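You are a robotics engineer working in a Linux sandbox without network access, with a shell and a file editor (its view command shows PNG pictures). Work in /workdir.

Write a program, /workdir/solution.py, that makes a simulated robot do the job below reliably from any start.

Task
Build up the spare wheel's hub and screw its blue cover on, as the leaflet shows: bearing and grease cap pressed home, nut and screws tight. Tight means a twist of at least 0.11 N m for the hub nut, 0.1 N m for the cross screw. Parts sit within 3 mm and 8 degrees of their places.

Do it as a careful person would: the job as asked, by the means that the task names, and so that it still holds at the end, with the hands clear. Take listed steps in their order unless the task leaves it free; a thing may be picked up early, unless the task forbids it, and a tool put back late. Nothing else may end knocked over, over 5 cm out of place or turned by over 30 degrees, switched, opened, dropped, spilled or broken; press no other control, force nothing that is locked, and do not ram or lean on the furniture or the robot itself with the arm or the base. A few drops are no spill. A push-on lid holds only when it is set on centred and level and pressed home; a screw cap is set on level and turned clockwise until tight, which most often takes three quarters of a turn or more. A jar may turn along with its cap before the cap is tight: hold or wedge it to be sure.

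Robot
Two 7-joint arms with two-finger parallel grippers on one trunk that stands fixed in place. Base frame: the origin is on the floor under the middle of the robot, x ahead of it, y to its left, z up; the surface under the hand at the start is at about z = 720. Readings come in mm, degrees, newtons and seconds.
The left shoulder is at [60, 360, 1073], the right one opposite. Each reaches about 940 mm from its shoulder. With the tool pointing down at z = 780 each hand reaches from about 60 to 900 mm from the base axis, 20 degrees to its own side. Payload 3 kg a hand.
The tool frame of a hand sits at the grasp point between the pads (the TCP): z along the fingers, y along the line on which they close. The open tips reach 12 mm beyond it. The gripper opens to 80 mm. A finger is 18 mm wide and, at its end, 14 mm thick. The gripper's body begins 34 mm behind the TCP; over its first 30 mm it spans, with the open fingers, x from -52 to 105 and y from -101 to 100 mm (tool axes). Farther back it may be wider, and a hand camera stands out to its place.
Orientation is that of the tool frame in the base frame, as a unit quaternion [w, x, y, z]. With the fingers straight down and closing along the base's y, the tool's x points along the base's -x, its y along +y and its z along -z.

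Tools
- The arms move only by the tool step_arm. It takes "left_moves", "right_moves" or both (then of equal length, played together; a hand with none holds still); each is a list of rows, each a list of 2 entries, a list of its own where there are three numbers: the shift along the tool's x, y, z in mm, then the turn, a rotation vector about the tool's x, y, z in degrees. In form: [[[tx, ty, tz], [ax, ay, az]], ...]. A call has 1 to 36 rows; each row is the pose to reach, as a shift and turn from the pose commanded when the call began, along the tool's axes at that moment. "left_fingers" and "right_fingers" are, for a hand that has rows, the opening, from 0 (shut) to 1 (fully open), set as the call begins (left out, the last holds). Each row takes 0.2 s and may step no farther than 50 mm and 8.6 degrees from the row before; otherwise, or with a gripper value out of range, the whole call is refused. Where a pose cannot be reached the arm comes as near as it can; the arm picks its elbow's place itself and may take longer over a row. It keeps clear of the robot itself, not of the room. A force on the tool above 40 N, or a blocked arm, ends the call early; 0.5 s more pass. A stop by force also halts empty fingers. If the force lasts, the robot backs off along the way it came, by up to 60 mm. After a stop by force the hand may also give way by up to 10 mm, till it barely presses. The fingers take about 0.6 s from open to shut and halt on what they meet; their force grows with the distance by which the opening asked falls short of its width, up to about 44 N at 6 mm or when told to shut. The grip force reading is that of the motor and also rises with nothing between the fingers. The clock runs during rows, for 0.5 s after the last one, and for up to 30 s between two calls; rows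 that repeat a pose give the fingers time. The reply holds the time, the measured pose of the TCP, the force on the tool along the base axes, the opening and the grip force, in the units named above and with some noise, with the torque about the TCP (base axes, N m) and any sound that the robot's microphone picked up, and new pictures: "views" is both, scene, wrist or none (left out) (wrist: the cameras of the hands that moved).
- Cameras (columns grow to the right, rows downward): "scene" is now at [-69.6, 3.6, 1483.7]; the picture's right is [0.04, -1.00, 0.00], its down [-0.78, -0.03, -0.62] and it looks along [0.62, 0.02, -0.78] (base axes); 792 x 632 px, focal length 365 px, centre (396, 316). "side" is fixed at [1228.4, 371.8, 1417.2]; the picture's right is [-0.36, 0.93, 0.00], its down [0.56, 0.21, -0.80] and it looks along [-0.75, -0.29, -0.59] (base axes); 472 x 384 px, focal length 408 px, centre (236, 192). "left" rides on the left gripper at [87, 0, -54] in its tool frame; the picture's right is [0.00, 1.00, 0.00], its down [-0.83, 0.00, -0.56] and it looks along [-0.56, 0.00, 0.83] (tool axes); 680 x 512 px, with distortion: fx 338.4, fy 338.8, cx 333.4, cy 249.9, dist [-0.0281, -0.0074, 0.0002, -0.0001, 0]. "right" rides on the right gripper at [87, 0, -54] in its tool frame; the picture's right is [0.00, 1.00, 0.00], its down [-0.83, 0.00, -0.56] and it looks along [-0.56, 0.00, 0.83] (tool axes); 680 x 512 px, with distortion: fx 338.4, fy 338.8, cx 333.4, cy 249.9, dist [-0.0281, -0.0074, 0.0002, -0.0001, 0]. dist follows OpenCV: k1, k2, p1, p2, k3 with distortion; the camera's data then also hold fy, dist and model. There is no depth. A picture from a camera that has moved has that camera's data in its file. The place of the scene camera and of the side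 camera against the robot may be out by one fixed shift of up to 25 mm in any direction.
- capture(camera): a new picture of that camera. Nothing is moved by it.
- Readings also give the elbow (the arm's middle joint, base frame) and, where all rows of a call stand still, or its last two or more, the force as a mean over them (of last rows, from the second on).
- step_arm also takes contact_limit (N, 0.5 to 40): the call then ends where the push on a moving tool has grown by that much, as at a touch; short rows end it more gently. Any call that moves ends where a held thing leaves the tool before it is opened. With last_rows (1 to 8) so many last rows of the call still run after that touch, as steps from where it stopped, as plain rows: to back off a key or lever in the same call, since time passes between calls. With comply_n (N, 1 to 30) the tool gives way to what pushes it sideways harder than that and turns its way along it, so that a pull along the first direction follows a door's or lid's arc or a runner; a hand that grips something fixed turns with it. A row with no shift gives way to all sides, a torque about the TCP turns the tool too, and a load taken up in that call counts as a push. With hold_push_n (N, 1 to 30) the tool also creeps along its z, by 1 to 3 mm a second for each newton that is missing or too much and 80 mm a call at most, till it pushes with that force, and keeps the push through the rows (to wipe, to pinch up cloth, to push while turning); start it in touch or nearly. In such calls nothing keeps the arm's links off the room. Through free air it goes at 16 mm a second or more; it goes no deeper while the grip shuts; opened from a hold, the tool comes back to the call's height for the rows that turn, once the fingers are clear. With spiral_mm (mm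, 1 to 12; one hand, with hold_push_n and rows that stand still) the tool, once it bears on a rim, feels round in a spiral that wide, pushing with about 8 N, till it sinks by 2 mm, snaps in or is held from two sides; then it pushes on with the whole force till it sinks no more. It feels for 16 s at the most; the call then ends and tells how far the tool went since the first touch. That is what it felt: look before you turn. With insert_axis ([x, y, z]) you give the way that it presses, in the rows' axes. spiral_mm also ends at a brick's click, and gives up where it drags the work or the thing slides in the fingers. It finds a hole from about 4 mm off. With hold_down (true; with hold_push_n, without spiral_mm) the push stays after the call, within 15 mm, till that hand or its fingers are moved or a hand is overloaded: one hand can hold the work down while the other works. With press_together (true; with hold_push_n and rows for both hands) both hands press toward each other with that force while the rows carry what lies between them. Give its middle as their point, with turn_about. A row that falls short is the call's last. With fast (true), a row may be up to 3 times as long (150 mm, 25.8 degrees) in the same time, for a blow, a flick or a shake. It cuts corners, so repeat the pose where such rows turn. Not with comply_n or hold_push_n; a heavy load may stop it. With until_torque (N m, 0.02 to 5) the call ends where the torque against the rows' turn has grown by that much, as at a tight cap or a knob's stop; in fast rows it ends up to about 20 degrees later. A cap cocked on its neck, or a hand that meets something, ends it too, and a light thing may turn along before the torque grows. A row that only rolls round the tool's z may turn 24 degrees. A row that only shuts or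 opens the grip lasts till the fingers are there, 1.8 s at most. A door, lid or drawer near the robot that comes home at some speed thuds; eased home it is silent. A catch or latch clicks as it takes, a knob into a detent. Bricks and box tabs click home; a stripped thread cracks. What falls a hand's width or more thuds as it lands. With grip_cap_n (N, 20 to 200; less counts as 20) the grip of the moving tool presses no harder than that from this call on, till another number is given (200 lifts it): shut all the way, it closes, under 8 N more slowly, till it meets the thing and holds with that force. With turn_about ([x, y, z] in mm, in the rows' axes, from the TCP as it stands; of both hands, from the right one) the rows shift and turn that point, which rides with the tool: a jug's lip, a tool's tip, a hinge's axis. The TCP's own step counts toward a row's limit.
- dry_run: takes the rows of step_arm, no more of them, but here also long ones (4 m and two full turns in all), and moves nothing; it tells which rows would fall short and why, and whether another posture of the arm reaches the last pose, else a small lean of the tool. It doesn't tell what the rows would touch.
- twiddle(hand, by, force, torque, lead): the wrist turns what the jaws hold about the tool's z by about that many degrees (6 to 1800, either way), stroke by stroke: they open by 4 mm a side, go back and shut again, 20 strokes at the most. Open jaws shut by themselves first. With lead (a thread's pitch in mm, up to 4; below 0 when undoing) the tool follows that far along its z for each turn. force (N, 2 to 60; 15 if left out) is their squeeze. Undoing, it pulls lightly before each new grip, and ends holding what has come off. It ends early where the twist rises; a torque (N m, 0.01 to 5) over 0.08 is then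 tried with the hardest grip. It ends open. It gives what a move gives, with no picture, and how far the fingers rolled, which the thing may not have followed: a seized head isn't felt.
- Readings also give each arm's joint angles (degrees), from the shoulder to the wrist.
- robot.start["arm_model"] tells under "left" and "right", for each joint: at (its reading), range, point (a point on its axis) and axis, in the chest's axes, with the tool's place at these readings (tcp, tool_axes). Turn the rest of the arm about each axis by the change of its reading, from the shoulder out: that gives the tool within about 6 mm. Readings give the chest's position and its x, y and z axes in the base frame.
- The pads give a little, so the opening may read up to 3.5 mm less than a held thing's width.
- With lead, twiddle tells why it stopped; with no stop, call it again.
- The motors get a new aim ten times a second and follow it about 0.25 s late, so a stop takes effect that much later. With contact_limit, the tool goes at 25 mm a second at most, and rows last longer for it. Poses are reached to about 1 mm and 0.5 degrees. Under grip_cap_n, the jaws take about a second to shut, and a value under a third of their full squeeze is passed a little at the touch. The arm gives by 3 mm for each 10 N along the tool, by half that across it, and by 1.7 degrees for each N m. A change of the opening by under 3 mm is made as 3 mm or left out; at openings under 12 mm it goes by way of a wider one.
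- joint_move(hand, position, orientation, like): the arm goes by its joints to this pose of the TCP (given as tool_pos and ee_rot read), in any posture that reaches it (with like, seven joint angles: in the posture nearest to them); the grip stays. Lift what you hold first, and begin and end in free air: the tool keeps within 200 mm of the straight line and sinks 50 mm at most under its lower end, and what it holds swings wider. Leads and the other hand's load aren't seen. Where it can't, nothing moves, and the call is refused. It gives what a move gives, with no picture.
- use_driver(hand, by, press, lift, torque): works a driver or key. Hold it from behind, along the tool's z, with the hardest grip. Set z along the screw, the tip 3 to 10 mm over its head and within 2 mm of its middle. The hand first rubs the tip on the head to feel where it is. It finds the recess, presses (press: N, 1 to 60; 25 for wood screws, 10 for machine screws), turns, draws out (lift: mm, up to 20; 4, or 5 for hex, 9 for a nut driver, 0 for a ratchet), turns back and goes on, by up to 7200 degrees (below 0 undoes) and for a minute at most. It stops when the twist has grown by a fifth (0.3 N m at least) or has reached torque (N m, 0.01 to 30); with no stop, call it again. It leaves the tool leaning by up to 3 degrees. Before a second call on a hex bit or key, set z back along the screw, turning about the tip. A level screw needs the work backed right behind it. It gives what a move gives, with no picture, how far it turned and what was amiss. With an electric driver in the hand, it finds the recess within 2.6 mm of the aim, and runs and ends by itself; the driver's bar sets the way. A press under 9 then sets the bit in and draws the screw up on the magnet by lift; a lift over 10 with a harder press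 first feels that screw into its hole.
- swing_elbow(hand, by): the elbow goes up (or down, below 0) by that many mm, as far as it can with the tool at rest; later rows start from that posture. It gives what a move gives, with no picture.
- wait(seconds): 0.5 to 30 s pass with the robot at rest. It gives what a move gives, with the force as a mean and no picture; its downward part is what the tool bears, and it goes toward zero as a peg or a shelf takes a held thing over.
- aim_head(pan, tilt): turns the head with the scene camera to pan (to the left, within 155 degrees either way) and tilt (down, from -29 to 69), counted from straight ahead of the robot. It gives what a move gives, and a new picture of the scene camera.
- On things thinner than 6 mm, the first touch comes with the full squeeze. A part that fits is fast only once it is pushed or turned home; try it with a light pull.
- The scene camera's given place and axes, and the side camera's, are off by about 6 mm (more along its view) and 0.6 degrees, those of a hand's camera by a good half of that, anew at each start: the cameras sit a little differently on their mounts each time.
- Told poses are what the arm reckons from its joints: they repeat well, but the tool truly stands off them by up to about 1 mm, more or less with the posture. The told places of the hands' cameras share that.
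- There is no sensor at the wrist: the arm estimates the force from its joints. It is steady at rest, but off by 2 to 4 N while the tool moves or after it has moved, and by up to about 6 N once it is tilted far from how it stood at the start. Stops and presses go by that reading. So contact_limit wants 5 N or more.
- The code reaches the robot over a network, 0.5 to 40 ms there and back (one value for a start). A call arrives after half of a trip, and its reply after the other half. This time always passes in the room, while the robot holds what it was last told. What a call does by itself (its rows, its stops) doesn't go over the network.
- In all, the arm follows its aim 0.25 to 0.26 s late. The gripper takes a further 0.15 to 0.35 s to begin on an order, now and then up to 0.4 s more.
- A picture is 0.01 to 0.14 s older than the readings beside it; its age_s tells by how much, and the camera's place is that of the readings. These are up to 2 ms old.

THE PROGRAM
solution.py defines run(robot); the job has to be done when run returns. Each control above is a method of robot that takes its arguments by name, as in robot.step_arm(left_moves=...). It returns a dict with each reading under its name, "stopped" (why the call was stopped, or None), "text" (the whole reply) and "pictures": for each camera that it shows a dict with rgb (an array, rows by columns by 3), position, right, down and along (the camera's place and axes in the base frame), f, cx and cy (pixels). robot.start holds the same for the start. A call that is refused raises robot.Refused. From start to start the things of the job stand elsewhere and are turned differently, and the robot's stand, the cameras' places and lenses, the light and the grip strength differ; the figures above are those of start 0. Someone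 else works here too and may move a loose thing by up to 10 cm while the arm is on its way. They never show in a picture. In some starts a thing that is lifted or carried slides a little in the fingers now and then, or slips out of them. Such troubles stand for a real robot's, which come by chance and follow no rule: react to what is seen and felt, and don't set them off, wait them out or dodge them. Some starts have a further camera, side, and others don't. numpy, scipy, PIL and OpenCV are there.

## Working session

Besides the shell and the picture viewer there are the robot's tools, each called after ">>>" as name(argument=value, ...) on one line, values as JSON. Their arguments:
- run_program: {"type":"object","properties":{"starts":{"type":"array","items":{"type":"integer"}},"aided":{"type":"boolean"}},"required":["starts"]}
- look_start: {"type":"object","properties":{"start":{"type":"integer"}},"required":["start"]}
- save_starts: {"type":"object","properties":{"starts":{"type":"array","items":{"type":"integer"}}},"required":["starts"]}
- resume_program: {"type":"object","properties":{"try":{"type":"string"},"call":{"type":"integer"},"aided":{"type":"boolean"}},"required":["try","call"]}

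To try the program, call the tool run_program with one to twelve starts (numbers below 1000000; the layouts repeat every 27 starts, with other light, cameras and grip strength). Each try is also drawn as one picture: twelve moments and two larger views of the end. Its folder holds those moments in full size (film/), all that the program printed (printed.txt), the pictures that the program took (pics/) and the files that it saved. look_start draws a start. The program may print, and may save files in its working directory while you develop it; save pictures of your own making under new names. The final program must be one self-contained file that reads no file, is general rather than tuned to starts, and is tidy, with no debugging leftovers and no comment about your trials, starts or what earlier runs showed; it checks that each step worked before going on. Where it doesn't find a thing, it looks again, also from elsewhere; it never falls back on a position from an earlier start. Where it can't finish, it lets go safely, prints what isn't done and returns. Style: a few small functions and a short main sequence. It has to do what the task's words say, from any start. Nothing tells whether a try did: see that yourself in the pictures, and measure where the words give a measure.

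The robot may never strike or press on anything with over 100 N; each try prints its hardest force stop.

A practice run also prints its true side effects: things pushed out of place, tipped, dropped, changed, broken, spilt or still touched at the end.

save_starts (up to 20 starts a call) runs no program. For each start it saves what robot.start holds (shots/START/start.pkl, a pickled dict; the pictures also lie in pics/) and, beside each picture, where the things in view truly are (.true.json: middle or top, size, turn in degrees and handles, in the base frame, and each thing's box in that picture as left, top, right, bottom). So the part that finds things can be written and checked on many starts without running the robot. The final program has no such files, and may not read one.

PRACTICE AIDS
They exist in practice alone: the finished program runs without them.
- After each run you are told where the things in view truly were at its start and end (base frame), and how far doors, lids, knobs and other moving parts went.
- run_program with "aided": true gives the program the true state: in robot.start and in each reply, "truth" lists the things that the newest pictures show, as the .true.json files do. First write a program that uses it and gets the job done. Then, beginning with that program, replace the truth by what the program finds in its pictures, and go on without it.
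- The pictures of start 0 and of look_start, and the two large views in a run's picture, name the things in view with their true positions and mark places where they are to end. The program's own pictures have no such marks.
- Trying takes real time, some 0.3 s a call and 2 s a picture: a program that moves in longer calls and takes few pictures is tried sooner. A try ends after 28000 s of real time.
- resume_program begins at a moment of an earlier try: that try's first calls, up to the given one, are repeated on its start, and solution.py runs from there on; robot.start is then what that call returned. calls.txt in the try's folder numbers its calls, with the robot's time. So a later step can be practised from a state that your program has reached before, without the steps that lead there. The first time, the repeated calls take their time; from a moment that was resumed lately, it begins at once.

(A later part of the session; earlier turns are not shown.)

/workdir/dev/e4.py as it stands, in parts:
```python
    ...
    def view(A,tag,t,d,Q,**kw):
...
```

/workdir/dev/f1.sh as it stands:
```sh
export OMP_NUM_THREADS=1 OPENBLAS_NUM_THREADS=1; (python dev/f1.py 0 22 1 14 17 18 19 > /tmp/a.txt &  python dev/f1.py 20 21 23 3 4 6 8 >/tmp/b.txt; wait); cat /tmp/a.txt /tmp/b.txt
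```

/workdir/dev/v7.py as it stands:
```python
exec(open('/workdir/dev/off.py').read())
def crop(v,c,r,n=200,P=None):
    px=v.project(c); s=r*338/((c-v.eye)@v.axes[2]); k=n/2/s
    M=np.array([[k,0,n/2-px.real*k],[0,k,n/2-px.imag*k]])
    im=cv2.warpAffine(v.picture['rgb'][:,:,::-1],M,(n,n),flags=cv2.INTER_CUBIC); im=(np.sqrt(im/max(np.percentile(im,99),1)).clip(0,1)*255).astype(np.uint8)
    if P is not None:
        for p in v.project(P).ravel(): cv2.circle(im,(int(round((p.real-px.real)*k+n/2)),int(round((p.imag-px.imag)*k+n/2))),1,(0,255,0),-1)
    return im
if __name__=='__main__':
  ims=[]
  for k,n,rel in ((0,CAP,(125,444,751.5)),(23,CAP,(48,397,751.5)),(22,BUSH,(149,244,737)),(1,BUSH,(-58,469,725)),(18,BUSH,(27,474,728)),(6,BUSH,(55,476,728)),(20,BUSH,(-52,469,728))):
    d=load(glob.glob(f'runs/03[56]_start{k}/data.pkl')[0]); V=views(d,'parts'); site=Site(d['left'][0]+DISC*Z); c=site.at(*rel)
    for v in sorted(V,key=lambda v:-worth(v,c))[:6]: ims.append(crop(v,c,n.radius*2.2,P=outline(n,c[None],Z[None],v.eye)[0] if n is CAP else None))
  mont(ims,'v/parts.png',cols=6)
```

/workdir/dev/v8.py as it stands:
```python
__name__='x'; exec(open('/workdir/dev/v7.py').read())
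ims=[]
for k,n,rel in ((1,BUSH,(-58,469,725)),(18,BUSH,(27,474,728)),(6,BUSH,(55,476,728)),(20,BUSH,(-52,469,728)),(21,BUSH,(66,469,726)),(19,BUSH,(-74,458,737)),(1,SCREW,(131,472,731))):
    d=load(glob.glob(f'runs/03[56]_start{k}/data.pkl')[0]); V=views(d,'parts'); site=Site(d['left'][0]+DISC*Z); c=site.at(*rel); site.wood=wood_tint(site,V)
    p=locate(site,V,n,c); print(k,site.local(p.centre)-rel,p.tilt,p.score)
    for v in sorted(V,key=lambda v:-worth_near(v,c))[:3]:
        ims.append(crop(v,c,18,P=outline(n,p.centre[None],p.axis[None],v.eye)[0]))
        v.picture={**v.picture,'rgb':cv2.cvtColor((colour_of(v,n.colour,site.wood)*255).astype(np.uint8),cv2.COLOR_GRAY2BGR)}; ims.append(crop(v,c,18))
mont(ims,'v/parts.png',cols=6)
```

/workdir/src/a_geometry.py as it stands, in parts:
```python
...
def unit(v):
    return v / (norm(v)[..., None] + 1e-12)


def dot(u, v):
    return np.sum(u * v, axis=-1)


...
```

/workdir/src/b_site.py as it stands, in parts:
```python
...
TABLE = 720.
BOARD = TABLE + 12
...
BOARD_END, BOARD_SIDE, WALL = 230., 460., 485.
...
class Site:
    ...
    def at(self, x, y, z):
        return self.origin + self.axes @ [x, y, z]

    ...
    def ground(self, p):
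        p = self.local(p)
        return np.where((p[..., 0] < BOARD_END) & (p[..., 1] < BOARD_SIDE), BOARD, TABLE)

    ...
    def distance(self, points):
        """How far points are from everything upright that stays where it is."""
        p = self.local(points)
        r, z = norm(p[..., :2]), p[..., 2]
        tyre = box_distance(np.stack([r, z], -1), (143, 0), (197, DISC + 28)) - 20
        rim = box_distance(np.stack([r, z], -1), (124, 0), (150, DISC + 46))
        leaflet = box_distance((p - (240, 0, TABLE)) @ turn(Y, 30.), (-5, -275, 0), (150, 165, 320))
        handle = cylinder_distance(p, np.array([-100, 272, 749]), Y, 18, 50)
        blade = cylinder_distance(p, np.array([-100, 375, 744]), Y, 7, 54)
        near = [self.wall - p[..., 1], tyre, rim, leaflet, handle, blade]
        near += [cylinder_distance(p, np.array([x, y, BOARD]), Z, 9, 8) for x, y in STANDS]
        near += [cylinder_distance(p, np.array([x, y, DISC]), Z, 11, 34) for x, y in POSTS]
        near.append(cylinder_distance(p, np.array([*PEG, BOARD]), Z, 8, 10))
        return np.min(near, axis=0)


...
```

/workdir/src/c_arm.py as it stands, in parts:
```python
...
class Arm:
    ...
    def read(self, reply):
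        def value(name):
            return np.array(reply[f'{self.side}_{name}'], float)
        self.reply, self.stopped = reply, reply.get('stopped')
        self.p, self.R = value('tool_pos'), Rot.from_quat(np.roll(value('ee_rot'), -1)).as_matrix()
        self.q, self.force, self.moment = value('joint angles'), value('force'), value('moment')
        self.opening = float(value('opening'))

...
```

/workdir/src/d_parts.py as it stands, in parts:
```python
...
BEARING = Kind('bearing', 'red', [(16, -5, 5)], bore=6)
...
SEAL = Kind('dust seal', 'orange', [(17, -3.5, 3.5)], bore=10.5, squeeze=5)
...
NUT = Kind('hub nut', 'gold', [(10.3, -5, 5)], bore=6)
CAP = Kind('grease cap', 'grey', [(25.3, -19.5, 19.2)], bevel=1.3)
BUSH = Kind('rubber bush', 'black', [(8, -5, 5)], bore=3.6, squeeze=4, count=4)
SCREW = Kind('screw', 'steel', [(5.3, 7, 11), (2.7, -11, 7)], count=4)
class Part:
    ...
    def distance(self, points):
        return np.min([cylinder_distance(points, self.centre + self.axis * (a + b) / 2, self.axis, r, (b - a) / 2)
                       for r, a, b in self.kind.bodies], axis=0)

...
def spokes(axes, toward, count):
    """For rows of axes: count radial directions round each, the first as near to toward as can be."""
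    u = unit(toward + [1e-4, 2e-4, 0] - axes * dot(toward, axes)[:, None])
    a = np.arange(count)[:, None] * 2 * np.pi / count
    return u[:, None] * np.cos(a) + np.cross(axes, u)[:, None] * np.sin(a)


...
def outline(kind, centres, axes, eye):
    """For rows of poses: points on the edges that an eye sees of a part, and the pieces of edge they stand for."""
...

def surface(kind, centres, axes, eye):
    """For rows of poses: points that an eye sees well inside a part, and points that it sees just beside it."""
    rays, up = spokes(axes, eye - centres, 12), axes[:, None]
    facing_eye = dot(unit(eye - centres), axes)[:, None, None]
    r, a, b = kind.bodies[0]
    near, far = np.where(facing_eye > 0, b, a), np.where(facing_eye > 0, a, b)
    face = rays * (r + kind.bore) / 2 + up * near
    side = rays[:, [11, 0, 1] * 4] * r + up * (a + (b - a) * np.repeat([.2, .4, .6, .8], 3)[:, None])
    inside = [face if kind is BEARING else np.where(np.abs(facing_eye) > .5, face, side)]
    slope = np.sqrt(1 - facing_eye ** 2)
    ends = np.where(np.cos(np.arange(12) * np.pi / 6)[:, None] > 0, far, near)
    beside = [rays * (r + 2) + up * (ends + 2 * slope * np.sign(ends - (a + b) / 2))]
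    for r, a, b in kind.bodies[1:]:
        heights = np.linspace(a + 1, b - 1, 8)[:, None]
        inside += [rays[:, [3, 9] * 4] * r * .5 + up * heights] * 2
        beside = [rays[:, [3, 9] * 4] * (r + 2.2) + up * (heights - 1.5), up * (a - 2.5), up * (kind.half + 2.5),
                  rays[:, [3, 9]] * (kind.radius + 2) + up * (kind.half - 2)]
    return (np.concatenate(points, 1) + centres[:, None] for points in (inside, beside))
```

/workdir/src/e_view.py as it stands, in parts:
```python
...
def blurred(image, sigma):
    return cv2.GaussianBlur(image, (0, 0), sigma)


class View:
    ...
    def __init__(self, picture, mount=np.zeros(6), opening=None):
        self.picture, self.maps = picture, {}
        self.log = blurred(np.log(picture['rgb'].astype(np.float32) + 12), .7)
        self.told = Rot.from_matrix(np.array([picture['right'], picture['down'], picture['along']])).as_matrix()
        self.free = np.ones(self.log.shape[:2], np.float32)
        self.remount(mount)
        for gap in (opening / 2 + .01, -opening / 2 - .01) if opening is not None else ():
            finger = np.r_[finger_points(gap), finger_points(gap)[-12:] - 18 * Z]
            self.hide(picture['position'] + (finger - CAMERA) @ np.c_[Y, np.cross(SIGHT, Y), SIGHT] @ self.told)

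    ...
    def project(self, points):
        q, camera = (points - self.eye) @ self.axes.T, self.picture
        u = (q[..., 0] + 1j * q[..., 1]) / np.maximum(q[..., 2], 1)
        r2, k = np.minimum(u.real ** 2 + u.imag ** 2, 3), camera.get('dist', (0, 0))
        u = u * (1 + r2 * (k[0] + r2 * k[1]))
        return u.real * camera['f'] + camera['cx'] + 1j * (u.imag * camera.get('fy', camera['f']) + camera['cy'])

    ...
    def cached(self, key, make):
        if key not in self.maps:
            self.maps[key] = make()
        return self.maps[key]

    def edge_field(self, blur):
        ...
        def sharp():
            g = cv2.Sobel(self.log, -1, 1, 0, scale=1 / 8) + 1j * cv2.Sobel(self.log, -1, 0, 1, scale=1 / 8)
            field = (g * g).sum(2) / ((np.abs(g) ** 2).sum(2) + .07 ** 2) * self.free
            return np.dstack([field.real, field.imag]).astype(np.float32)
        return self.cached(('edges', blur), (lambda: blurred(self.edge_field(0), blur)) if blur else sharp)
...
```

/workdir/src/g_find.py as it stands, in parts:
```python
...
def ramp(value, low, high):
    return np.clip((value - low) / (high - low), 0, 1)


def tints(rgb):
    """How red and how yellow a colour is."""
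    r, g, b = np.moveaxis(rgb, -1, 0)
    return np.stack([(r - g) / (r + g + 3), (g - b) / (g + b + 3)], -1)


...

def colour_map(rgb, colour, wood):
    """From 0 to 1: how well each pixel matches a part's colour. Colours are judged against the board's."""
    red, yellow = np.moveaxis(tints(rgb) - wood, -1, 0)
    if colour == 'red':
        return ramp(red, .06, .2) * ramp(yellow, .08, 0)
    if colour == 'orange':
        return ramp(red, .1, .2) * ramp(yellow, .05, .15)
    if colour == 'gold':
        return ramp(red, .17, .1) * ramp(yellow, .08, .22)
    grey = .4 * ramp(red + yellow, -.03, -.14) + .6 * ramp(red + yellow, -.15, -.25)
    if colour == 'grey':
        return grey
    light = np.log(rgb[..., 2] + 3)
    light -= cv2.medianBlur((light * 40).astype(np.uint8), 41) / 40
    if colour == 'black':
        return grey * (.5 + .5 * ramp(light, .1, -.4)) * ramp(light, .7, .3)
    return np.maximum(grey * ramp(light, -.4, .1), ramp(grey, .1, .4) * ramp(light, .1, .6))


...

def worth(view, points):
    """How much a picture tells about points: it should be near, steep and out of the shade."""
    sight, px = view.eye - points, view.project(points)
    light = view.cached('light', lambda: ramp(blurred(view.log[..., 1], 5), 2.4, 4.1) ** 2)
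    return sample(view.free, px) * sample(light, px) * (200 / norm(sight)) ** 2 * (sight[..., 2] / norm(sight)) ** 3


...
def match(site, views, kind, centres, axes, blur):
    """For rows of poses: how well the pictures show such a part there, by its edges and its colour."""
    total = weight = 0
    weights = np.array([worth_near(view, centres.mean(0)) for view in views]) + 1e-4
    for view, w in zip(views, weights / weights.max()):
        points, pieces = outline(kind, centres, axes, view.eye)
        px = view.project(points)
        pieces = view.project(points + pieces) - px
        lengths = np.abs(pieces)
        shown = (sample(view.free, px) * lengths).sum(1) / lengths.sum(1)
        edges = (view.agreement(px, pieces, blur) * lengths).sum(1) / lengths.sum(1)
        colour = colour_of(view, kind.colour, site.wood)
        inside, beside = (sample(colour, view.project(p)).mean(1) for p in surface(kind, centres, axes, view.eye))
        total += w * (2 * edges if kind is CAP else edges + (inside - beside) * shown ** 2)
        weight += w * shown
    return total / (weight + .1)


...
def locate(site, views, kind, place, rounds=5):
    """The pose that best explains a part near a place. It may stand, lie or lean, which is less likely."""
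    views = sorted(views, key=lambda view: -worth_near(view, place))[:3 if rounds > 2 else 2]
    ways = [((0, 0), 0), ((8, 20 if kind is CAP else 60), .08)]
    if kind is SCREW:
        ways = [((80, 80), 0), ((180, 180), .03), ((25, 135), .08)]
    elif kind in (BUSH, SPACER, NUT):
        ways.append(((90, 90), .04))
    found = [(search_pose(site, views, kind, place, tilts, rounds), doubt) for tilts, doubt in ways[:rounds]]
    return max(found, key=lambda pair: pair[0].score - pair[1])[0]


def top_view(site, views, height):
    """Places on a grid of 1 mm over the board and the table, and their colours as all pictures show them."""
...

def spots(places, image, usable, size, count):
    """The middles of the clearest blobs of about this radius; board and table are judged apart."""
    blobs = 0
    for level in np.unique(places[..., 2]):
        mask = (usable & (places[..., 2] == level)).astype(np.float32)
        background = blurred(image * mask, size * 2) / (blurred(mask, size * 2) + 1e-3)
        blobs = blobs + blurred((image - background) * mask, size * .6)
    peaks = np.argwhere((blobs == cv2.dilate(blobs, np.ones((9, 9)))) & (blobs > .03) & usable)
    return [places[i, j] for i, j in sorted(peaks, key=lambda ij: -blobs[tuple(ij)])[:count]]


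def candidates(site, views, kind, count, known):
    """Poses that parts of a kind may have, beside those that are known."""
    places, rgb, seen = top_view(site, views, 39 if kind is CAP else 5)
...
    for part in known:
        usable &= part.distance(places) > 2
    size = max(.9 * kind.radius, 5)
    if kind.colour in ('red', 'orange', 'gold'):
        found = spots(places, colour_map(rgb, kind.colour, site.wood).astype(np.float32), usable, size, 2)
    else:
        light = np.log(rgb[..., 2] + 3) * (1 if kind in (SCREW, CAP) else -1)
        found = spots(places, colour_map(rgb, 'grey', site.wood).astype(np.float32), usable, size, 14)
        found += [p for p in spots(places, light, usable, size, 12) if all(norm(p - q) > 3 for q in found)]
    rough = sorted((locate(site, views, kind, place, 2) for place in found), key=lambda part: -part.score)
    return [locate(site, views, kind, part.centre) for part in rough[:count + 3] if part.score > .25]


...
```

View /workdir/v/parts.png

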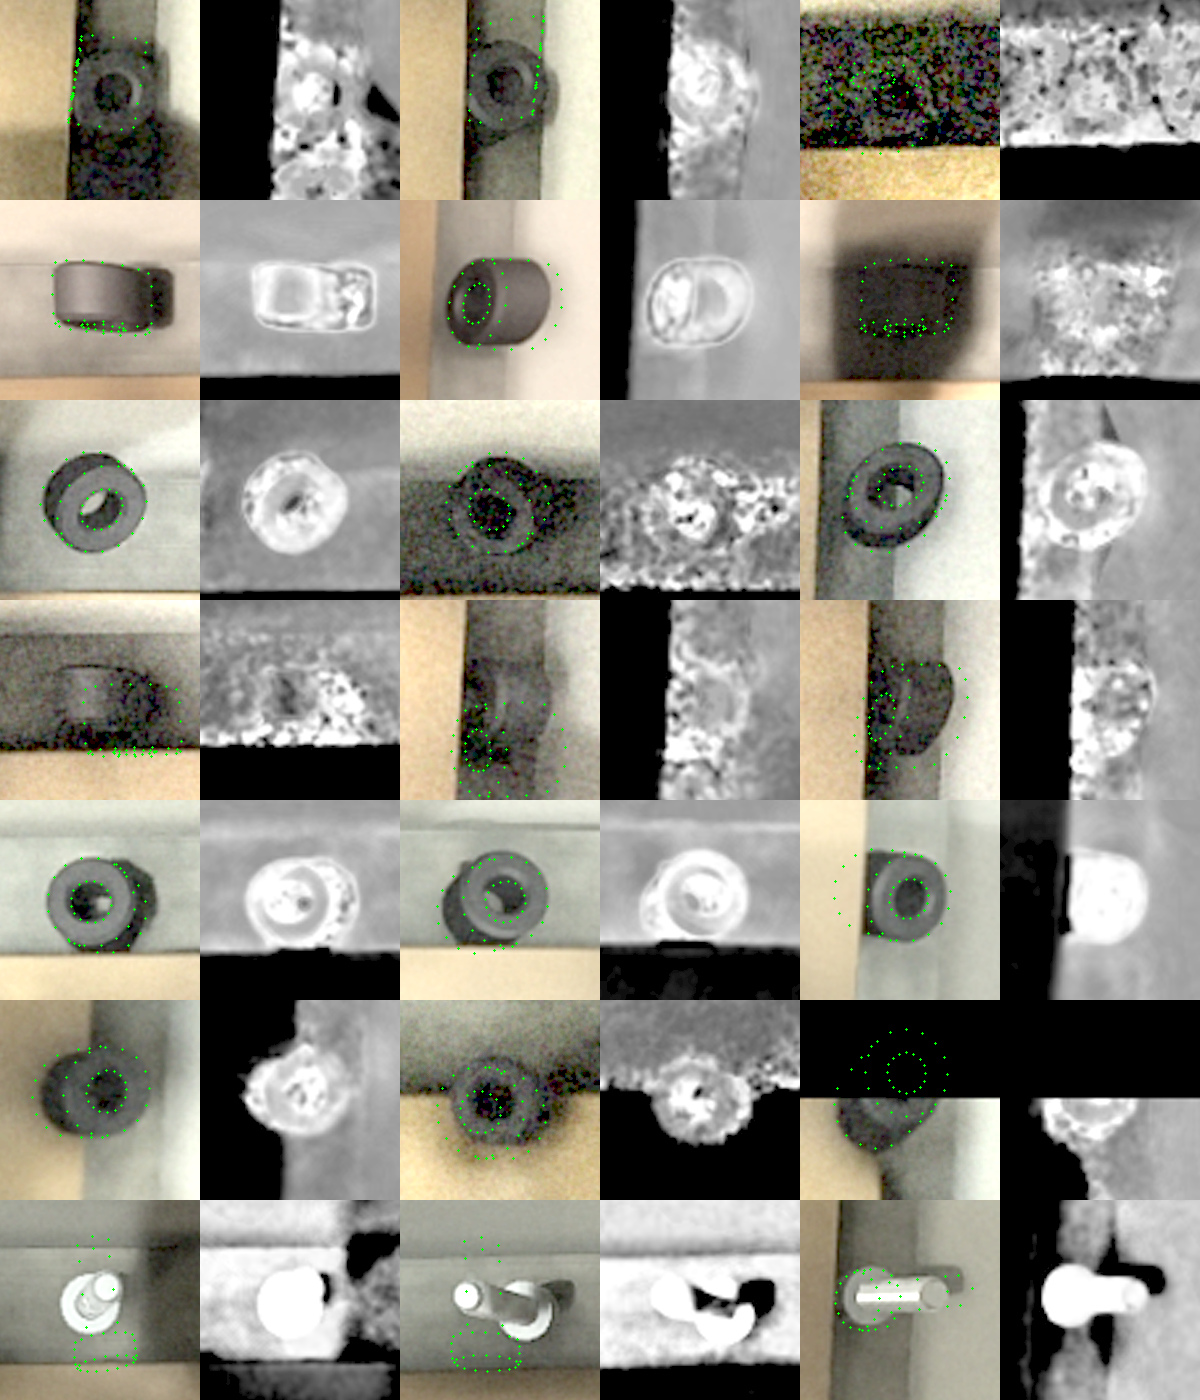

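```bash
cd /workdir; python - <<'E'
s=open('/workdir/src/g_find.py').read()
i=s.index('def colour_map'); j=s.index('def worth(')
s=s[:i]+'''def backdrop(image, masks, size):
    """The mean of an image round each pixel, taken within the mask that the pixel belongs to."""
    return sum(mask * blurred(image * mask, size) / (blurred(mask, size) + 1e-4) for mask in masks)


def colour_map(rgb, colour, wood, masks, size):
    """From 0 to 1: how well each pixel matches a part's colour. masks: the board, and what is beside it."""
    red, yellow = np.moveaxis(tints(rgb) - wood, -1, 0).astype(np.float32)
    if colour == 'red':
        return ramp(red, .06, .2) * ramp(yellow, .08, 0)
    if colour == 'orange':
        return ramp(red, .1, .2) * ramp(yellow, .05, .15)
    if colour == 'gold':
        return ramp(red, .17, .1) * ramp(yellow, .08, .22)
    warmth, light = np.clip(red + yellow, -.3, .03), np.log(rgb[..., 2] + 3)
    usual = backdrop(warmth, masks, size)
    grey = np.clip((usual - warmth) / np.maximum(usual + .24, .1), -.3, 1)
    light = light - backdrop(light, masks, size)
    if colour == 'black':
        return grey * (.6 + .4 * ramp(light, .1, -.4)) * ramp(light, .8, .4) + .2 * ramp(light, -.1, -.6)
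    if colour == 'steel':
        return np.maximum(grey * ramp(light, -.5, 0), ramp(warmth, -.04, -.12) * ramp(light, .1, .6))
    return grey


def prepare(site, view):
    """Splits a picture into the board and the rest, and keeps the board's edge from passing for a part's."""
    rim = [(-300, 100), (-300, BOARD_SIDE - .8), (BOARD_END - .4, BOARD_SIDE - .8), (BOARD_END - .4, 100)]
    px = view.project(np.concatenate([np.linspace(site.at(*rim[i - 1], BOARD), site.at(*rim[i], BOARD), 40)
                                      for i in range(4)]))
    polygon, board = np.c_[px.real, px.imag].clip(-3000, 3000).round().astype(np.int32), np.zeros_like(view.free)
    cv2.fillPoly(board, [polygon], 1)
    view.muted = np.minimum(blurred(np.abs(cv2.Laplacian(board, -1)), 2) * 3, 1)
    return blurred(view.picture['rgb'].astype(np.float32), 1), (board * view.free, (1 - board) * view.free)


def colour_of(site, view, colour):
    rgb, masks = view.cached('prepared', lambda: prepare(site, view))
    return view.cached(colour, lambda: colour_map(rgb, colour, site.wood, masks, 25))


'''+s[j:]
s=s.replace("        colour = colour_of(view, kind.colour, site.wood)\n","").replace("        points, pieces = outline(kind, centres, axes, view.eye)\n","        colour = colour_of(site, view, kind.colour)\n        points, pieces = outline(kind, centres, axes, view.eye)\n")
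i=s.index('def spots'); j=s.index('    rough = sorted')
s=s[:i]+'''def spots(places, image, usable, size, count):
    """The middles of the clearest blobs of about this radius."""
    blobs = blurred(image * usable, size * .6)
    peaks = np.argwhere((blobs == cv2.dilate(blobs, np.ones((9, 9)))) & (blobs > .05) & usable)
    return [places[i, j] for i, j in sorted(peaks, key=lambda ij: -blobs[tuple(ij)])[:count]]


def candidates(site, views, kind, count, known):
    """Poses that parts of a kind may have, beside those that are known."""
    places, rgb, seen = top_view(site, views, 39 if kind is CAP else 5)
    usable = seen & (site.distance(places * [1, 1, 0] + Z * (BOARD + 8)) > 1.5)
    for part in known:
        usable &= part.distance(places) > 2
    size = max(.9 * kind.radius, 5)
    masks = [(usable & (site.ground(places) == level)).astype(np.float32) for level in (BOARD, TABLE)]
    image = colour_map(blurred(rgb, .7), kind.colour, site.wood, masks, 2.5 * size)
    found = spots(places, image, usable, size, 2 if kind in (BEARING, SEAL, NUT) else 20)
'''+s[j:]
open('/workdir/src/g_find.py','w').write(s)
s=open('/workdir/src/e_view.py').read()
s=s.replace("* self.free\n            return np.dstack","* self.free * (1 - self.muted)\n            return np.dstack").replace("self.picture, self.maps = picture, {}","self.picture, self.maps, self.muted = picture, {}, 0")
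open('/workdir/src/e_view.py','w').write(s)
s=open('/workdir/src/d_parts.py').read()
s=s.replace("bore=3.6, squeeze=4","bore=3.6, bevel=.6, squeeze=4")
open('/workdir/src/d_parts.py','w').write(s)
E
sed -i 's/colour_of(v,n.colour,site.wood)\*255/colour_of(site,v,n.colour).clip(0,1)*255/' dev/v8.py
bash dev/f1.sh; python dev/v8.py
```

```text
start0/ 26s spac 1.50 | seal 1.49 | bush 1.61 | bush 1.54 | bush 1.43 | bush 1.56 | bear 1.62 | nut 1.60 | cap 1.05 | scre 1.17 | scre 1.26 | scre 1.22
start22 24s spac 1.66 | seal 1.50 | bush 1.57 | bush 1.12 | MISS:bush[149. 244. 737.]/0 | bush 1.56 ![-1.7  0.7  0. ] 0/0 | bear 1.16 ![-2.9  1.1  0.6] 34/34 | nut 1.48 | cap 1.06 | scre 1.18 | scre 1.28 FALSE:rubber bush[-114.  235.  742.]0.59
start1/ 27s spac 1.86 | seal 1.62 | bush 1.49 | MISS:bush[-58. 469. 724.]/0 | bush 1.44 | bush 1.37 ![-0.   0.9  1.2] 8/0 | bear 1.68 | nut 1.40 | cap 1.12 | scre 1.28 | scre 0.74 FALSE:rubber bush[-112.  235.  740.]0.65
start14 25s spac 1.81 | seal 1.61 | bush 1.61 | bush 1.58 | bush 1.47 ![0.7 1.6 0. ] 0/0 | bush 1.64 | bear 0.97 | nut 1.62 | cap 1.21 | scre 1.19 | scre 1.34 | scre 1.30
start17 25s spac 1.87 | seal 1.73 | bush 1.27 | bush 1.48 | bush 1.48 | bush 1.45 | bear 1.68 | nut 1.55 | cap 1.06 | scre 1.28 | scre 1.08
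start18 27s spac 1.78 | seal 1.40 | bush 1.12 ![ 1.  -2.8  3. ] 90/0 | MISS:bush[ 27. 474. 729.]/90 | bush 1.01 | bush 1.53 ![0.5 2.1 0. ] 0/0 | bear 1.54 | nut 1.60 | cap 1.20 | scre 1.26 | scre 0.97 FALSE:rubber bush[246. 198. 730.]0.60
start19 27s spac 1.69 | seal 1.43 | bush 1.29 | bush 1.12 ![-0.1 -2.5  3. ] 90/0 | bush 1.58 ![-1.4  1.   0. ] 0/0 | bush 1.31 ![-0.6  1.3  2.8] 23/0 | bear 1.55 | nut 1.48 | cap 0.89 | scre 1.19 | scre 1.26
start20 22s spac 1.78 | seal 1.54 ![-1.2 -0.7  1.2] 28/27 | bush 1.23 | MISS:bush[-54. 468. 727.]/90 | MISS:bush[281. 264. 724.]/0 | bush 1.59 | bear 1.56 | nut 1.62 | cap 1.05 ![-1.6 -0.5  0.5] 0/0 | scre 1.32 | scre 1.23 | scre 1.06 ![-1.7 -2.9  0.6] 80/80 FALSE:rubber bush[-44. 467. 735.]0.66
start21 23s spac 1.76 | seal 1.54 | bush 1.48 | bush 0.95 ![-0.4 -0.4 -1. ] 0/11 | bush 1.36 | bush 1.57 | bear 1.55 | nut 1.54 | cap 1.23 | scre 1.35 | scre 1.12
start23 24s spac 1.69 | seal 1.70 | bush 1.10 | bush 0.86 ![ 0.5  0.1 -3. ] 0/26 | bush 1.73 | bush 1.28 | bear 1.24 ![-1.7 -0.1  1.1] 39/38 | nut 1.52 | cap 1.16 | scre 1.00 | scre 1.03 | scre 1.23
start3/ 26s spac 1.73 | seal 1.37 | bush 1.35 | bush 1.57 | MISS:bush[284. 247. 725.]/0 | bush 1.53 | bear 1.57 | nut 1.55 | cap 1.07 | scre 1.17 | scre 1.34 FALSE:rubber bush[-54. 360. 740.]0.71
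start4/ 24s spac 1.67 | seal 1.52 | bush 1.03 | bush 1.74 | bush 1.57 | bush 1.69 | bear 1.56 | nut 1.56 | cap 1.17 | scre 1.11 | scre 0.99 | scre 1.23
start6/ 27s spac 1.77 | seal 1.62 | bush 0.98 | bush 1.25 | bush 1.30 | bush 1.57 | bear 1.72 | nut 1.64 | cap 1.13 | scre 1.37 | scre 1.24
start8/ 24s spac 1.43 | seal 1.50 | bush 1.08 | bush 1.30 | bush 1.43 | bush 1.33 | bear 1.53 | nut 1.42 | cap 0.97 | scre 1.23 | scre 1.29 | scre 1.23
1 [-0.8  0.5  3.2] 36.48423906463557 0.8100525922333249
18 [1.2 0.1 0.7] 90.0 0.7072132473375331
6 [-0.7 -0.4 -1.3] 24.944760342049037 0.9921585454458444
20 [ 8.2 -1.5  6.4] 90.0 0.6815209687526184
21 [-0.8 -0.5 -1.4] 0.00011459347208369784 0.9155839221372459
19 [-1.  -3.3  4. ] 90.0 1.1135056727826682
1 [-1.   0.9 -0.5] 179.9998854065279 0.718018062438559
```

```bash
cd /workdir; python - <<'E'
s=open('/workdir/src/d_parts.py').read()
i=s.index('def surface')
s=s[:i]+'''def surface(kind, centres, axes, eye):
    """For rows of poses: points that an eye sees inside a part, and points that it sees just beside it."""
    rays, up = spokes(axes, eye - centres, 16), axes[:, None]
    cosine = dot(unit(eye - centres), axes)[:, None, None]
    r, a, b = kind.bodies[0]
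    ends = (a + b) / 2 - np.sign(cosine) * (b - a) / 2 * np.array([1] * 4 + [0] + [-1] * 7 + [0] + [1] * 3)[:, None]
    outward = unit(rays * cosine ** 2 + (rays - unit(eye - centres)[:, None] * dot(rays, unit(eye - centres)[:, None])[..., None])
                   * .3 + up * np.sign(ends - (a + b) / 2) * np.sqrt(1 - cosine ** 2) * np.abs(np.cos(np.arange(16) * np.pi / 8))[:, None])
    rim = rays * r + up * ends
    inside, beside = [rim - 1.6 * outward], [rim + 1.6 * outward]
    if kind is BEARING:
        inside = [rays * (r + kind.bore) / 2 + up * np.where(cosine > 0, b, a)]
    for r, a, b in kind.bodies[1:]:
        heights = np.linspace(a + 1, b - 1, 8)[:, None]
        inside = [inside[0][:, ::2]] + [rays[:, [4, 12] * 4] * r * share + up * heights for share in (0, .5)]
        beside = [rays[:, [4, 12] * 4] * (r + 2.2) + up * (heights - 1.5), up * (a - 2.5), up * (kind.half + 2.5),
                  rays[:, [4, 12]] * (kind.radius + 2) + up * (kind.half - 2)]
    return (np.concatenate(points, 1) + centres[:, None] for points in (inside, beside))
'''
# simpler, exact form: grow or shrink the cylinder
i=s.index('def surface')
s=s[:i]+'''def surface(kind, centres, axes, eye):
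    """For rows of poses: points that an eye sees inside a part, and points that it sees just beside it."""
    rays, up = spokes(axes, eye - centres, 16), axes[:, None]
    near = np.sign(dot(eye - centres, axes))[:, None, None]
    r, a, b = kind.bodies[0]
    ends = near * np.array([-1] * 4 + [0] + [1] * 7 + [0] + [-1] * 3)[:, None]
    inside, beside = ([rays * (r + grow) + up * ((a + b) / 2 + ends * ((b - a) / 2 + grow))] for grow in (-1.4, 1.4))
    if kind is BEARING:
        inside = [rays * (r + kind.bore) / 2 + up * near * b]
    for r, a, b in kind.bodies[1:]:
        heights = np.linspace(a + 1, b - 1, 8)[:, None]
        inside = [inside[0][:, ::2]] + [rays[:, [4, 12] * 4] * r * share + up * heights for share in (0, .5)]
        beside = [rays[:, [4, 12] * 4] * (r + 2.2) + up * (heights - 1.5), up * (a - 2.5), up * (kind.half + 2.5),
                  rays[:, [4, 12]] * (kind.radius + 2) + up * (kind.half - 2)]
    return (np.concatenate(points, 1) + centres[:, None] for points in (inside, beside))
'''
open('/workdir/src/d_parts.py','w').write(s)
s=open('/workdir/src/g_find.py').read()
s=s.replace("ways.append(((90, 90), .04))","ways.insert(1, ((90, 90), .05))")
open('/workdir/src/g_find.py','w').write(s)
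s=open('/workdir/src/b_site.py').read()
s=s.replace("np.array([-100, 272, 749]), Y, 18, 50)","np.array([-100, 272, 747]), Y, 18, 51)")
open('/workdir/src/b_site.py','w').write(s)
E
bash dev/f1.sh
```

```text
start0/ 25s spac 1.33 | seal 1.49 | bush 1.54 | bush 1.48 | bush 1.40 | bush 1.39 | bear 1.62 | nut 1.29 | cap 1.05 | scre 1.14 | scre 1.16 ![ 1.  -0.1  2.6] 80/90 | scre 1.24
start22 23s spac 1.60 | seal 1.45 | bush 1.58 | bush 1.10 | MISS:bush[149. 244. 737.]/0 | bush 1.44 | bear 1.20 ![-2.8  0.6  0.5] 36/34 | nut 1.42 | cap 1.06 | scre 1.18 | scre 1.31 FALSE:rubber bush[-112.  232.  742.]0.59
start1/ 23s spac 1.70 | seal 1.62 | bush 1.52 | MISS:bush[-58. 469. 724.]/0 | bush 1.24 | bush 1.25 ![0.3 0.4 3.2] 28/0 | bear 1.68 | nut 1.25 | cap 1.12 | scre 1.28 | scre 0.76 FALSE:rubber bush[-112.  237.  741.]0.62
start14 24s spac 1.53 | seal 1.61 | bush 1.39 | bush 1.54 | bush 1.28 | bush 1.57 | bear 0.97 | nut 1.49 | cap 1.21 | scre 1.22 | scre 1.33 | scre 1.33
start17 23s spac 1.69 | seal 1.72 | bush 1.21 | bush 1.47 | bush 1.45 | bush 1.23 | bear 1.68 | nut 1.53 | cap 1.06 | scre 1.29 | scre 1.10
start18 23s spac 1.64 | seal 1.34 | bush 1.01 | bush 0.59 | bush 0.96 | bush 1.26 | bear 1.53 | nut 1.53 | cap 1.20 | scre 1.26 | scre 1.00
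start19 24s spac 1.63 | seal 1.37 | bush 1.29 | bush 0.87 | bush 1.21 | bush 1.30 ![-0.8  0.8  2.7] 23/0 | bear 1.55 | nut 1.40 | cap 0.89 | scre 1.22 | scre 1.25
start20 22s spac 1.59 | seal 1.54 ![-1.1 -0.6  1.3] 28/27 | bush 1.09 | MISS:bush[-54. 468. 727.]/90 | MISS:bush[281. 264. 724.]/0 | bush 1.48 | bear 1.56 | nut 1.58 | cap 1.05 ![-1.6 -0.5  0.5] 0/0 | scre 1.32 ![-1.6 -0.2  0.6] 80/80 | scre 1.23 | scre 1.05 FALSE:rubber bush[297. 458. 727.]0.65 FALSE:rubber bush[283. 272. 728.]0.62
start21 23s spac 1.65 | seal 1.52 | bush 1.38 | bush 0.91 ![-0.5 -0.3 -1. ] 0/11 | bush 1.20 | bush 1.40 | bear 1.55 | nut 1.45 | cap 1.23 | scre 1.33 | MISS:scre[244. 355. 724.]/81 FALSE:screw[334. 329. 731.]0.77
start23 23s spac 1.60 | seal 1.70 | bush 1.04 | bush 0.84 ![ 0.3  0.2 -3. ] 0/26 | bush 1.63 | bush 1.11 | bear 1.24 ![-1.7  0.3  1.1] 40/38 | nut 1.50 | cap 1.16 | scre 0.95 | scre 1.07 | scre 1.24
start3/ 24s spac 1.57 | seal 1.37 | bush 1.36 | bush 1.45 | MISS:bush[284. 247. 725.]/0 | bush 1.46 | bear 1.57 | nut 1.55 | cap 1.07 | scre 1.15 | scre 1.34 FALSE:rubber bush[-113.  237.  741.]0.59
start4/ 22s spac 1.42 | seal 1.52 | bush 0.94 | bush 1.58 | bush 1.47 | bush 1.60 | bear 1.56 | nut 1.34 | cap 1.17 | scre 1.13 | scre 1.09 | scre 1.27
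start6/ 25s spac 1.32 | seal 1.60 | bush 1.05 | bush 1.19 | bush 1.27 | bush 1.34 | bear 1.72 | nut 1.62 | cap 1.13 | scre 1.34 | scre 1.27
start8/ 23s spac 1.34 | seal 1.42 | bush 1.05 | bush 1.26 | bush 1.33 | bush 1.26 | bear 1.52 | nut 1.34 | cap 0.97 | scre 1.22 | scre 1.22 | scre 1.24
```

```bash
cd /workdir; for f in e3 e4 e5 e6 e7 e8 e9; do echo "#### $f"; cat dev/$f.py; done | cut -c1-260
```

```text
#### e3
def run(robot):
    L=Arm(robot,'left'); R=Arm(robot,'right')
    R.go([450,-300,1050],down())
    def probe(tag,p,Q,d,far):
        L.go(p,Q,hold=2)
        f0=L.g('force')
        L.go(np.array(p)+np.array(d)*far,Q,step=3,contact_limit=6)
        txt=L.last['text']
        a=L.pos(); f=L.g('force')-f0
        L.go(a-np.array(d)*3,Q,hold=2)
        L.go(L.p+np.array(d)*8,Q,step=.3,contact_limit=5)
        print('P',tag,'first',a,f,'second',L.pos(),L.g('force')-f0,L.g('moment'),L.g('joint angles'))
        L.go(p,Q)
        return txt
    L.go([550,400,950],down(90),fingers=20)
    for t in (0,10,15,20,25,30,35,40,45,55):
        txt=probe(f'wall -x tilt {t}',[550,470,900],down(90,t),[0,1,0],80)
    print(txt)
    L.go([550,400,950],down(90))
    L.go([550,400,950],down(0))
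    L.go([550,400,950],down(-90))
    for t in (0,20,40,50,60,70):
        probe(f'wall +x tilt {t}',[550,430+t*.7,900],down(-90,-t),[0,1,0],80)
    L.go([550,400,950],down(-90))
    L.go([550,400,950],down(0))
    L.go([740,400,850],down(0))
    for t in (0,10,20,25,30,35,-10,-20,-30,-40):
        probe(f'table pitch {t}',[780,420,775],down(0,t),[0,0,-1],55)
    L.go([550,400,950],down(0))
#### e4
def run(robot):
    L=Arm(robot,'left'); R=Arm(robot,'right')
    cv=np.array([t for t in robot.start['truth'] if t['name']=='blue cover'][0]['centre']) if isinstance(robot.start['truth'],list) else np.array([t for t in robot.start['truth']['things'] if t['name']=='blue cover'][0]['centre'])
    w=cv+[-15,365,0]; w[2]=0
    log=[]
    def snap(A,tag):
        r=robot.capture(camera=A.side)
        log.append(dict(tag=tag,pic=r['pictures'][A.side],pos=A.pos(),rot=A.rot(),op=A.g('opening'),J=A.g('joint angles'),truth=r.get('truth')))
    def view(A,tag,t,d,Q,**kw):
        A.go(w+np.array(t)-Q@(CAM+ALONG*d),Q,step=48,turn=8.4,**kw); snap(A,tag); print(tag,A.g('joint angles'),(A.pos()-A.p).round(1))
    R.go([420,-360,1080],down(),step=48)
    r=robot.capture(camera='scene'); log.append(dict(tag='scene',pic=r['pictures']['scene']))
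    view(L,'wheel',[0,0,790],270,down(0,-25),fingers=0)
    view(L,'wheel',[0,0,790],200,down(-70,-15))
    view(L,'wheel',[0,0,790],200,down(-140,0))
    view(L,'wheel',[0,0,790],190,down(-50,5))
    view(L,'wheel',[0,0,790],190,down(30,-10))
    view(L,'wheel',[0,0,790],160,down(0,0),fingers=80)
    L.go(w+[0,250,950],down(0),step=48,fingers=0)
    for x in (-20,100,220):
        view(L,'parts',[x,370,732],220,down(0,-22,-8))
    L.go(w+[150,300,950],down(45),step=48,turn=8.4)
    for x in (230,100,-20):
        view(L,'parts',[x,390,732],200,down(80,-10))
    pickle.dump(dict(w=w,log=log),open('data.pkl','wb'))
#### e5
def run(robot):
    L=Arm(robot,'left'); R=Arm(robot,'right')
    T={}
    for t in things(robot.start): T.setdefault(t['name'],[]).append(np.array(t['centre']))
    w=T['blue cover'][0]+[-15,365,0]; w[2]=778
    R.go([420,-360,1080],down(),step=48)
    m,w=calibrate(L,w)
    for name,h,width,depth,Q in (('ball bearing',10,32,5,down(60)),('spacer',10,20,6,down(0)),('dust seal',7,34,5,down(0)),('axle washer',2,24,3,down(0)),('hub nut',10,19,7,down(30))):
        c=T[name][0]; print('=====',name)
        pick(L,c,c[2]+h/2,Q,width,depth,grip_cap_n=20 if name=='dust seal' else 200)
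        L.go([w[0],w[1],890],down(0),step=48,turn=8.4)
        z=lambda bottom: bottom+h-depth+12
        L.go([w[0],w[1],z(w[2]+43)],hold=1); tell(L,[name])
        touch(L,45); st(L,'touch'); print('   bottom at z0+',L.pos()[2]-z(w[2]))
        if name=='hub nut':
            tell(L,[name])
            L.last=robot.twiddle(hand='left',by=1800,force=15,torque=.15,lead=1.5); L.sync(); print(L.last['text'])
            L.go(L.p+[0,0,40],fingers=40); tell(L,[name]); break
        L.grip(width+8,3); L.go(L.p+[0,0,25]); tell(L,[name])
        if name=='ball bearing':
            L.grip(16,3); touch(L,40); st(L,'touch')
            L.grip(16,8,hold_push_n=15); st(L,'press15'); L.grip(16,8,hold_push_n=30); st(L,'press30'); print(L.last['text']); L.sync()
            L.go(L.p+[0,0,40],fingers=50); tell(L,[name])
#### e6
def run(robot):
    L=Arm(robot,'left'); R=Arm(robot,'right'); w=np.array([437.4,214.5,777.7])
    L.go([w[0],w[1],866],down(0),turn=8.4,fingers=34); L.go([w[0],w[1],826]); st(L,'at nut')
    for k in range(2):
        L.last=robot.twiddle(hand='left',by=1800,force=15,torque=.2,lead=1.5); L.sync(); st(L,'tw'); tell(L,['hub nut'])
        if L.last['stopped'] or 'why' in L.last['text'] or L.last.get('fingers rolled',0)<900: break
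    L.go(L.p+[0,0,70],fingers=70); L.go(L.p,down(0),turn=8.4); L.view(w+[0,0,30],130,down(0,10))
    Q=down(90,15); c=np.array([589,654,751.])
    L.go([w[0],w[1],920]); L.go([c[0],c[1]-40,900],Q,turn=8.4,fingers=70); L.go(c+[0,0,8]-Q[:,2]*40); L.go(c+[0,0,8],step=10,hold=1); L.grip(0,1); st(L,'cap')
    L.go(c+[0,-5,30]); L.go([c[0],c[1]-40,900]); L.go([w[0],w[1],900]); L.go([w[0],w[1],w[2]+45+27],hold=1); tell(L,['grease cap'])
    L.go(L.p+[0,0,-50],step=4,contact_limit=8); st(L,'touch'); tell(L,['grease cap'])
    L.grip(70,3); L.go(L.p+[0,0,50]); L.go(L.p,down(90),fingers=20); tell(L,['grease cap'])
    L.go(L.p+[0,0,-50],step=4,contact_limit=8); st(L,'touch')
    for f in (10,20,30):
        L.grip(20,10,hold_push_n=f); st(L,'press%d'%f); L.sync(); tell(L,['grease cap'])
    L.go(L.p+[0,0,60]); st(L,'up'); tell(L,['grease cap','hub nut'])
    L.view(w+[0,0,30],130,down(90,10))
#### e7
def run(robot):
    L=Arm(robot,'left'); R=Arm(robot,'right')
    R.go([420,-360,1080],down(),step=48)
    def e(tag): print(tag,L.last['time_s'],(L.pos()-L.p).round(1),Rot.from_matrix(L.rot()@L.R.T).as_rotvec(degrees=True).round(2),'F',L.g('force'),'M',L.g('moment'))
    L.go([437,215,900],down(),step=48); e('arr')
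    for k in range(2): L.grip(20,1); e('hold')
    for d in ([0,0,-30],[.5,0,0],[.5,0,0],[-.5,0,0],[-.5,0,0],[0,.5,0],[0,-1,0],[0,0,.5],[0,0,-1],[0,0,30],[20,0,0],[-20,0,0],[0,20,0],[0,-20,0]):
        L.go(L.p+d); e(str(d))
    r=robot.dry_run(left_moves=[[[-100,300,0],[0,0,-80]]]); print({k:v for k,v in r.items() if k not in('pictures','truth')})
    r=robot.dry_run(left_moves=[[[-600,300,100],[0,0,-80]]]); print({k:v for k,v in r.items() if k not in('pictures','truth')})
    def j(tag): print(tag,L.last['time_s'],L.pos(),L.g('joint angles'),L.g('elbow'),L.g('moment'))
    j('0')
    for a in (30,60,30,0,-60,-120,-180,-120,-60,0):
        n=int(np.ceil(abs(Rot.from_matrix(L.R.T@down(a)).magnitude())/np.radians(23.9)))
        L.go(L.p,down(a),turn=23.9); j(a)
    for p,Q in (([600,600,850],down(90,15)),([450,640,800],down(90,30)),([380,600,800],down(60,30)),([700,500,800],down(0,-40)),([437,215,900],down(0,35)),([437,215,900],down(0,-45)),([437,215,900],down(0,0))):
        L.go(p,Q,step=48,turn=8.4); j('p')
    L.last=robot.swing_elbow(hand='left',by=100); j('swing'); print(extra(L.last))
#### e8
def from_quat(q): return qmat(q)
def run(robot):
    L=Arm(robot,'left'); R=Arm(robot,'right'); K=Chain(robot.start,'left'); KR=Chain(robot.start,'right')
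    import time
    def jm(A,K,p,Q):
        p=np.array(p,float); b=np.arctan2(p[1]-K.points[0][1],p[0]-60); yaw=np.arctan2(-Q[0,1],Q[1,1])
        seed=np.array([-b,.2,0,2.2,0,.8,(yaw-b+.8+np.pi)%(2*np.pi)-np.pi-.8]); t=time.process_time(); q=K.inverse(p,Q,seed,seed); t=time.process_time()-t
        if q is None: print('no ik',p); return
        t0=A.last['time_s']; q0=A.g('joint angles')
        try: A.last=robot.joint_move(hand=A.side,position=p.tolist(),orientation=matq(Q),like=np.degrees(q).tolist())
        except robot.Refused as e: print('refused',e); return
        A.sync(); print('dt %.1f dq %.0f cpu %.3f'%(A.last['time_s']-t0,np.abs(A.g('joint angles')-q0).max(),t),(A.pos()-p).round(1),np.degrees(q).round(0),(A.g('joint angles')-np.degrees(q)).round(0),(K.forward(np.radians(A.g('joint angles')))[0]-A.pos()).rou
    jm(L,K,[480,360,900],down()); 
    jm(R,KR,[560,-200,1100],down(90,75)); v=R.shot(); pickle.dump((v,L.g('joint angles'),robot.start['arm_model']),open('a.pkl','wb'))
    robot.capture(camera='scene')
    jm(R,KR,[420,-360,1080],down())
    for p,Q in (([600,600,850],down(90,15)),([450,640,830],down(90,30)),([450,560,830],down(60,30)),([700,500,830],down(0,-20)),([437,215,900],down(0,35)),([437,215,900],down(0,-45)),([437,215,900],down(0,0)),([437,215,900],down(-180,0)),([447,215,900],down(-1
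        jm(L,K,p,Q)
#### e9
def run(robot):
    L,R,S=setup(robot); chatty(robot)
    head=np.array([510.7,288.1,0]); Q=facing(135)
    def scr(): return [(t['centre'],t['yaw'],t['tilt']) for t in things(robot.capture(camera='left')) if t['name'] in('cross screw','blue cover') and t['centre'][2]>800]
    L.move(L.p+12*Z); must(L.travel(head+850*Z,facing(40))); L.hold(2,opening=14); print(L.q)
    for rep in range(7):
        L.move(head+843*Z,facing(45)); L.settle(head+841*Z,facing(45),.3); L.move(head+832*Z,step=.7,contact_limit=5); z=L.p[2]; L.hold(3,opening=0)
        print('z %.1f op %.1f'%(z,L.opening),L.force,L.reply['left_grip_force'])
        for part in range(2):
            M=[];O=[]
            for k in range(6):
                L.spin(15,hold_push_n=4); M.append(L.moment[2]); O.append(L.opening)
                if 'heard' in L.reply['text'] or L.stopped: print(extra(L.reply))
            print(np.array(M),'%.2f'%np.mean(M),np.array(O),scr(),L.p.round(1))
        L.hold(3,opening=14); L.move(head+844*Z); L.spin(-180)
```

```bash
cd /workdir; cat dev/e2.py | cut -c1-240; ls runs/016_start7 runs/016_start7/pics | head -40
```

```text
def lookR(along,tool_hint):
    "tool rotation whose camera looks along 'along', tool z as near the hint as may be"
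    a=np.array(along,float); a/=np.linalg.norm(a)
    d=np.array(tool_hint,float); d-=a*(a@d); d/=np.linalg.norm(d)
    dn=-d; r=np.cross(dn,a)
    Ct=np.array([[0,1,0],[-.8266,0,-.5627],[-.5627,0,.8266]]).T
    return np.array([r,dn,a]).T@Ct.T
def run(robot):
    L=Arm(robot,'left'); R=Arm(robot,'right')
    R.go([480,-200,1050],down())
    P=np.array([520,150,1000.])
    L.go(P,down(0)); L.state()
    Q=down(90,50)
    R.go([480,-200,1000],Q)
    for yaw in (0,-45,-90,45,90):
        L.go(P,down(yaw)); L.state()
        R.view(P+[0,0,50],330,Q); R.state()
    L.go(P,down(90))
    R.view(P+[0,0,10],170,Q); R.state()
    L.grip(10,4); R.shot(); L.shot()
    L.grip(0,4); R.shot(); L.shot(); L.state()
    L.grip(80,4)
    L.go(P,down(45))
    R.shot()
    R.view(P+[0,0,50],330,Q); R.state()
    L.go(P,down(0))
    R.view(P+[0,0,0],215,down(90,45)); R.state()
runs/016_start7:
calls.txt
film
film.png
pics
printed.txt
solution.py

runs/016_start7/pics:
353_left.json
353_left.png
365_right.json
365_right.png
371_right.json
371_right.png
375_right.json
375_right.png
379_left.json
379_left.png
389_left.json
389_left.png
396_left.json
396_left.png
398_left.json
398_left.png
```

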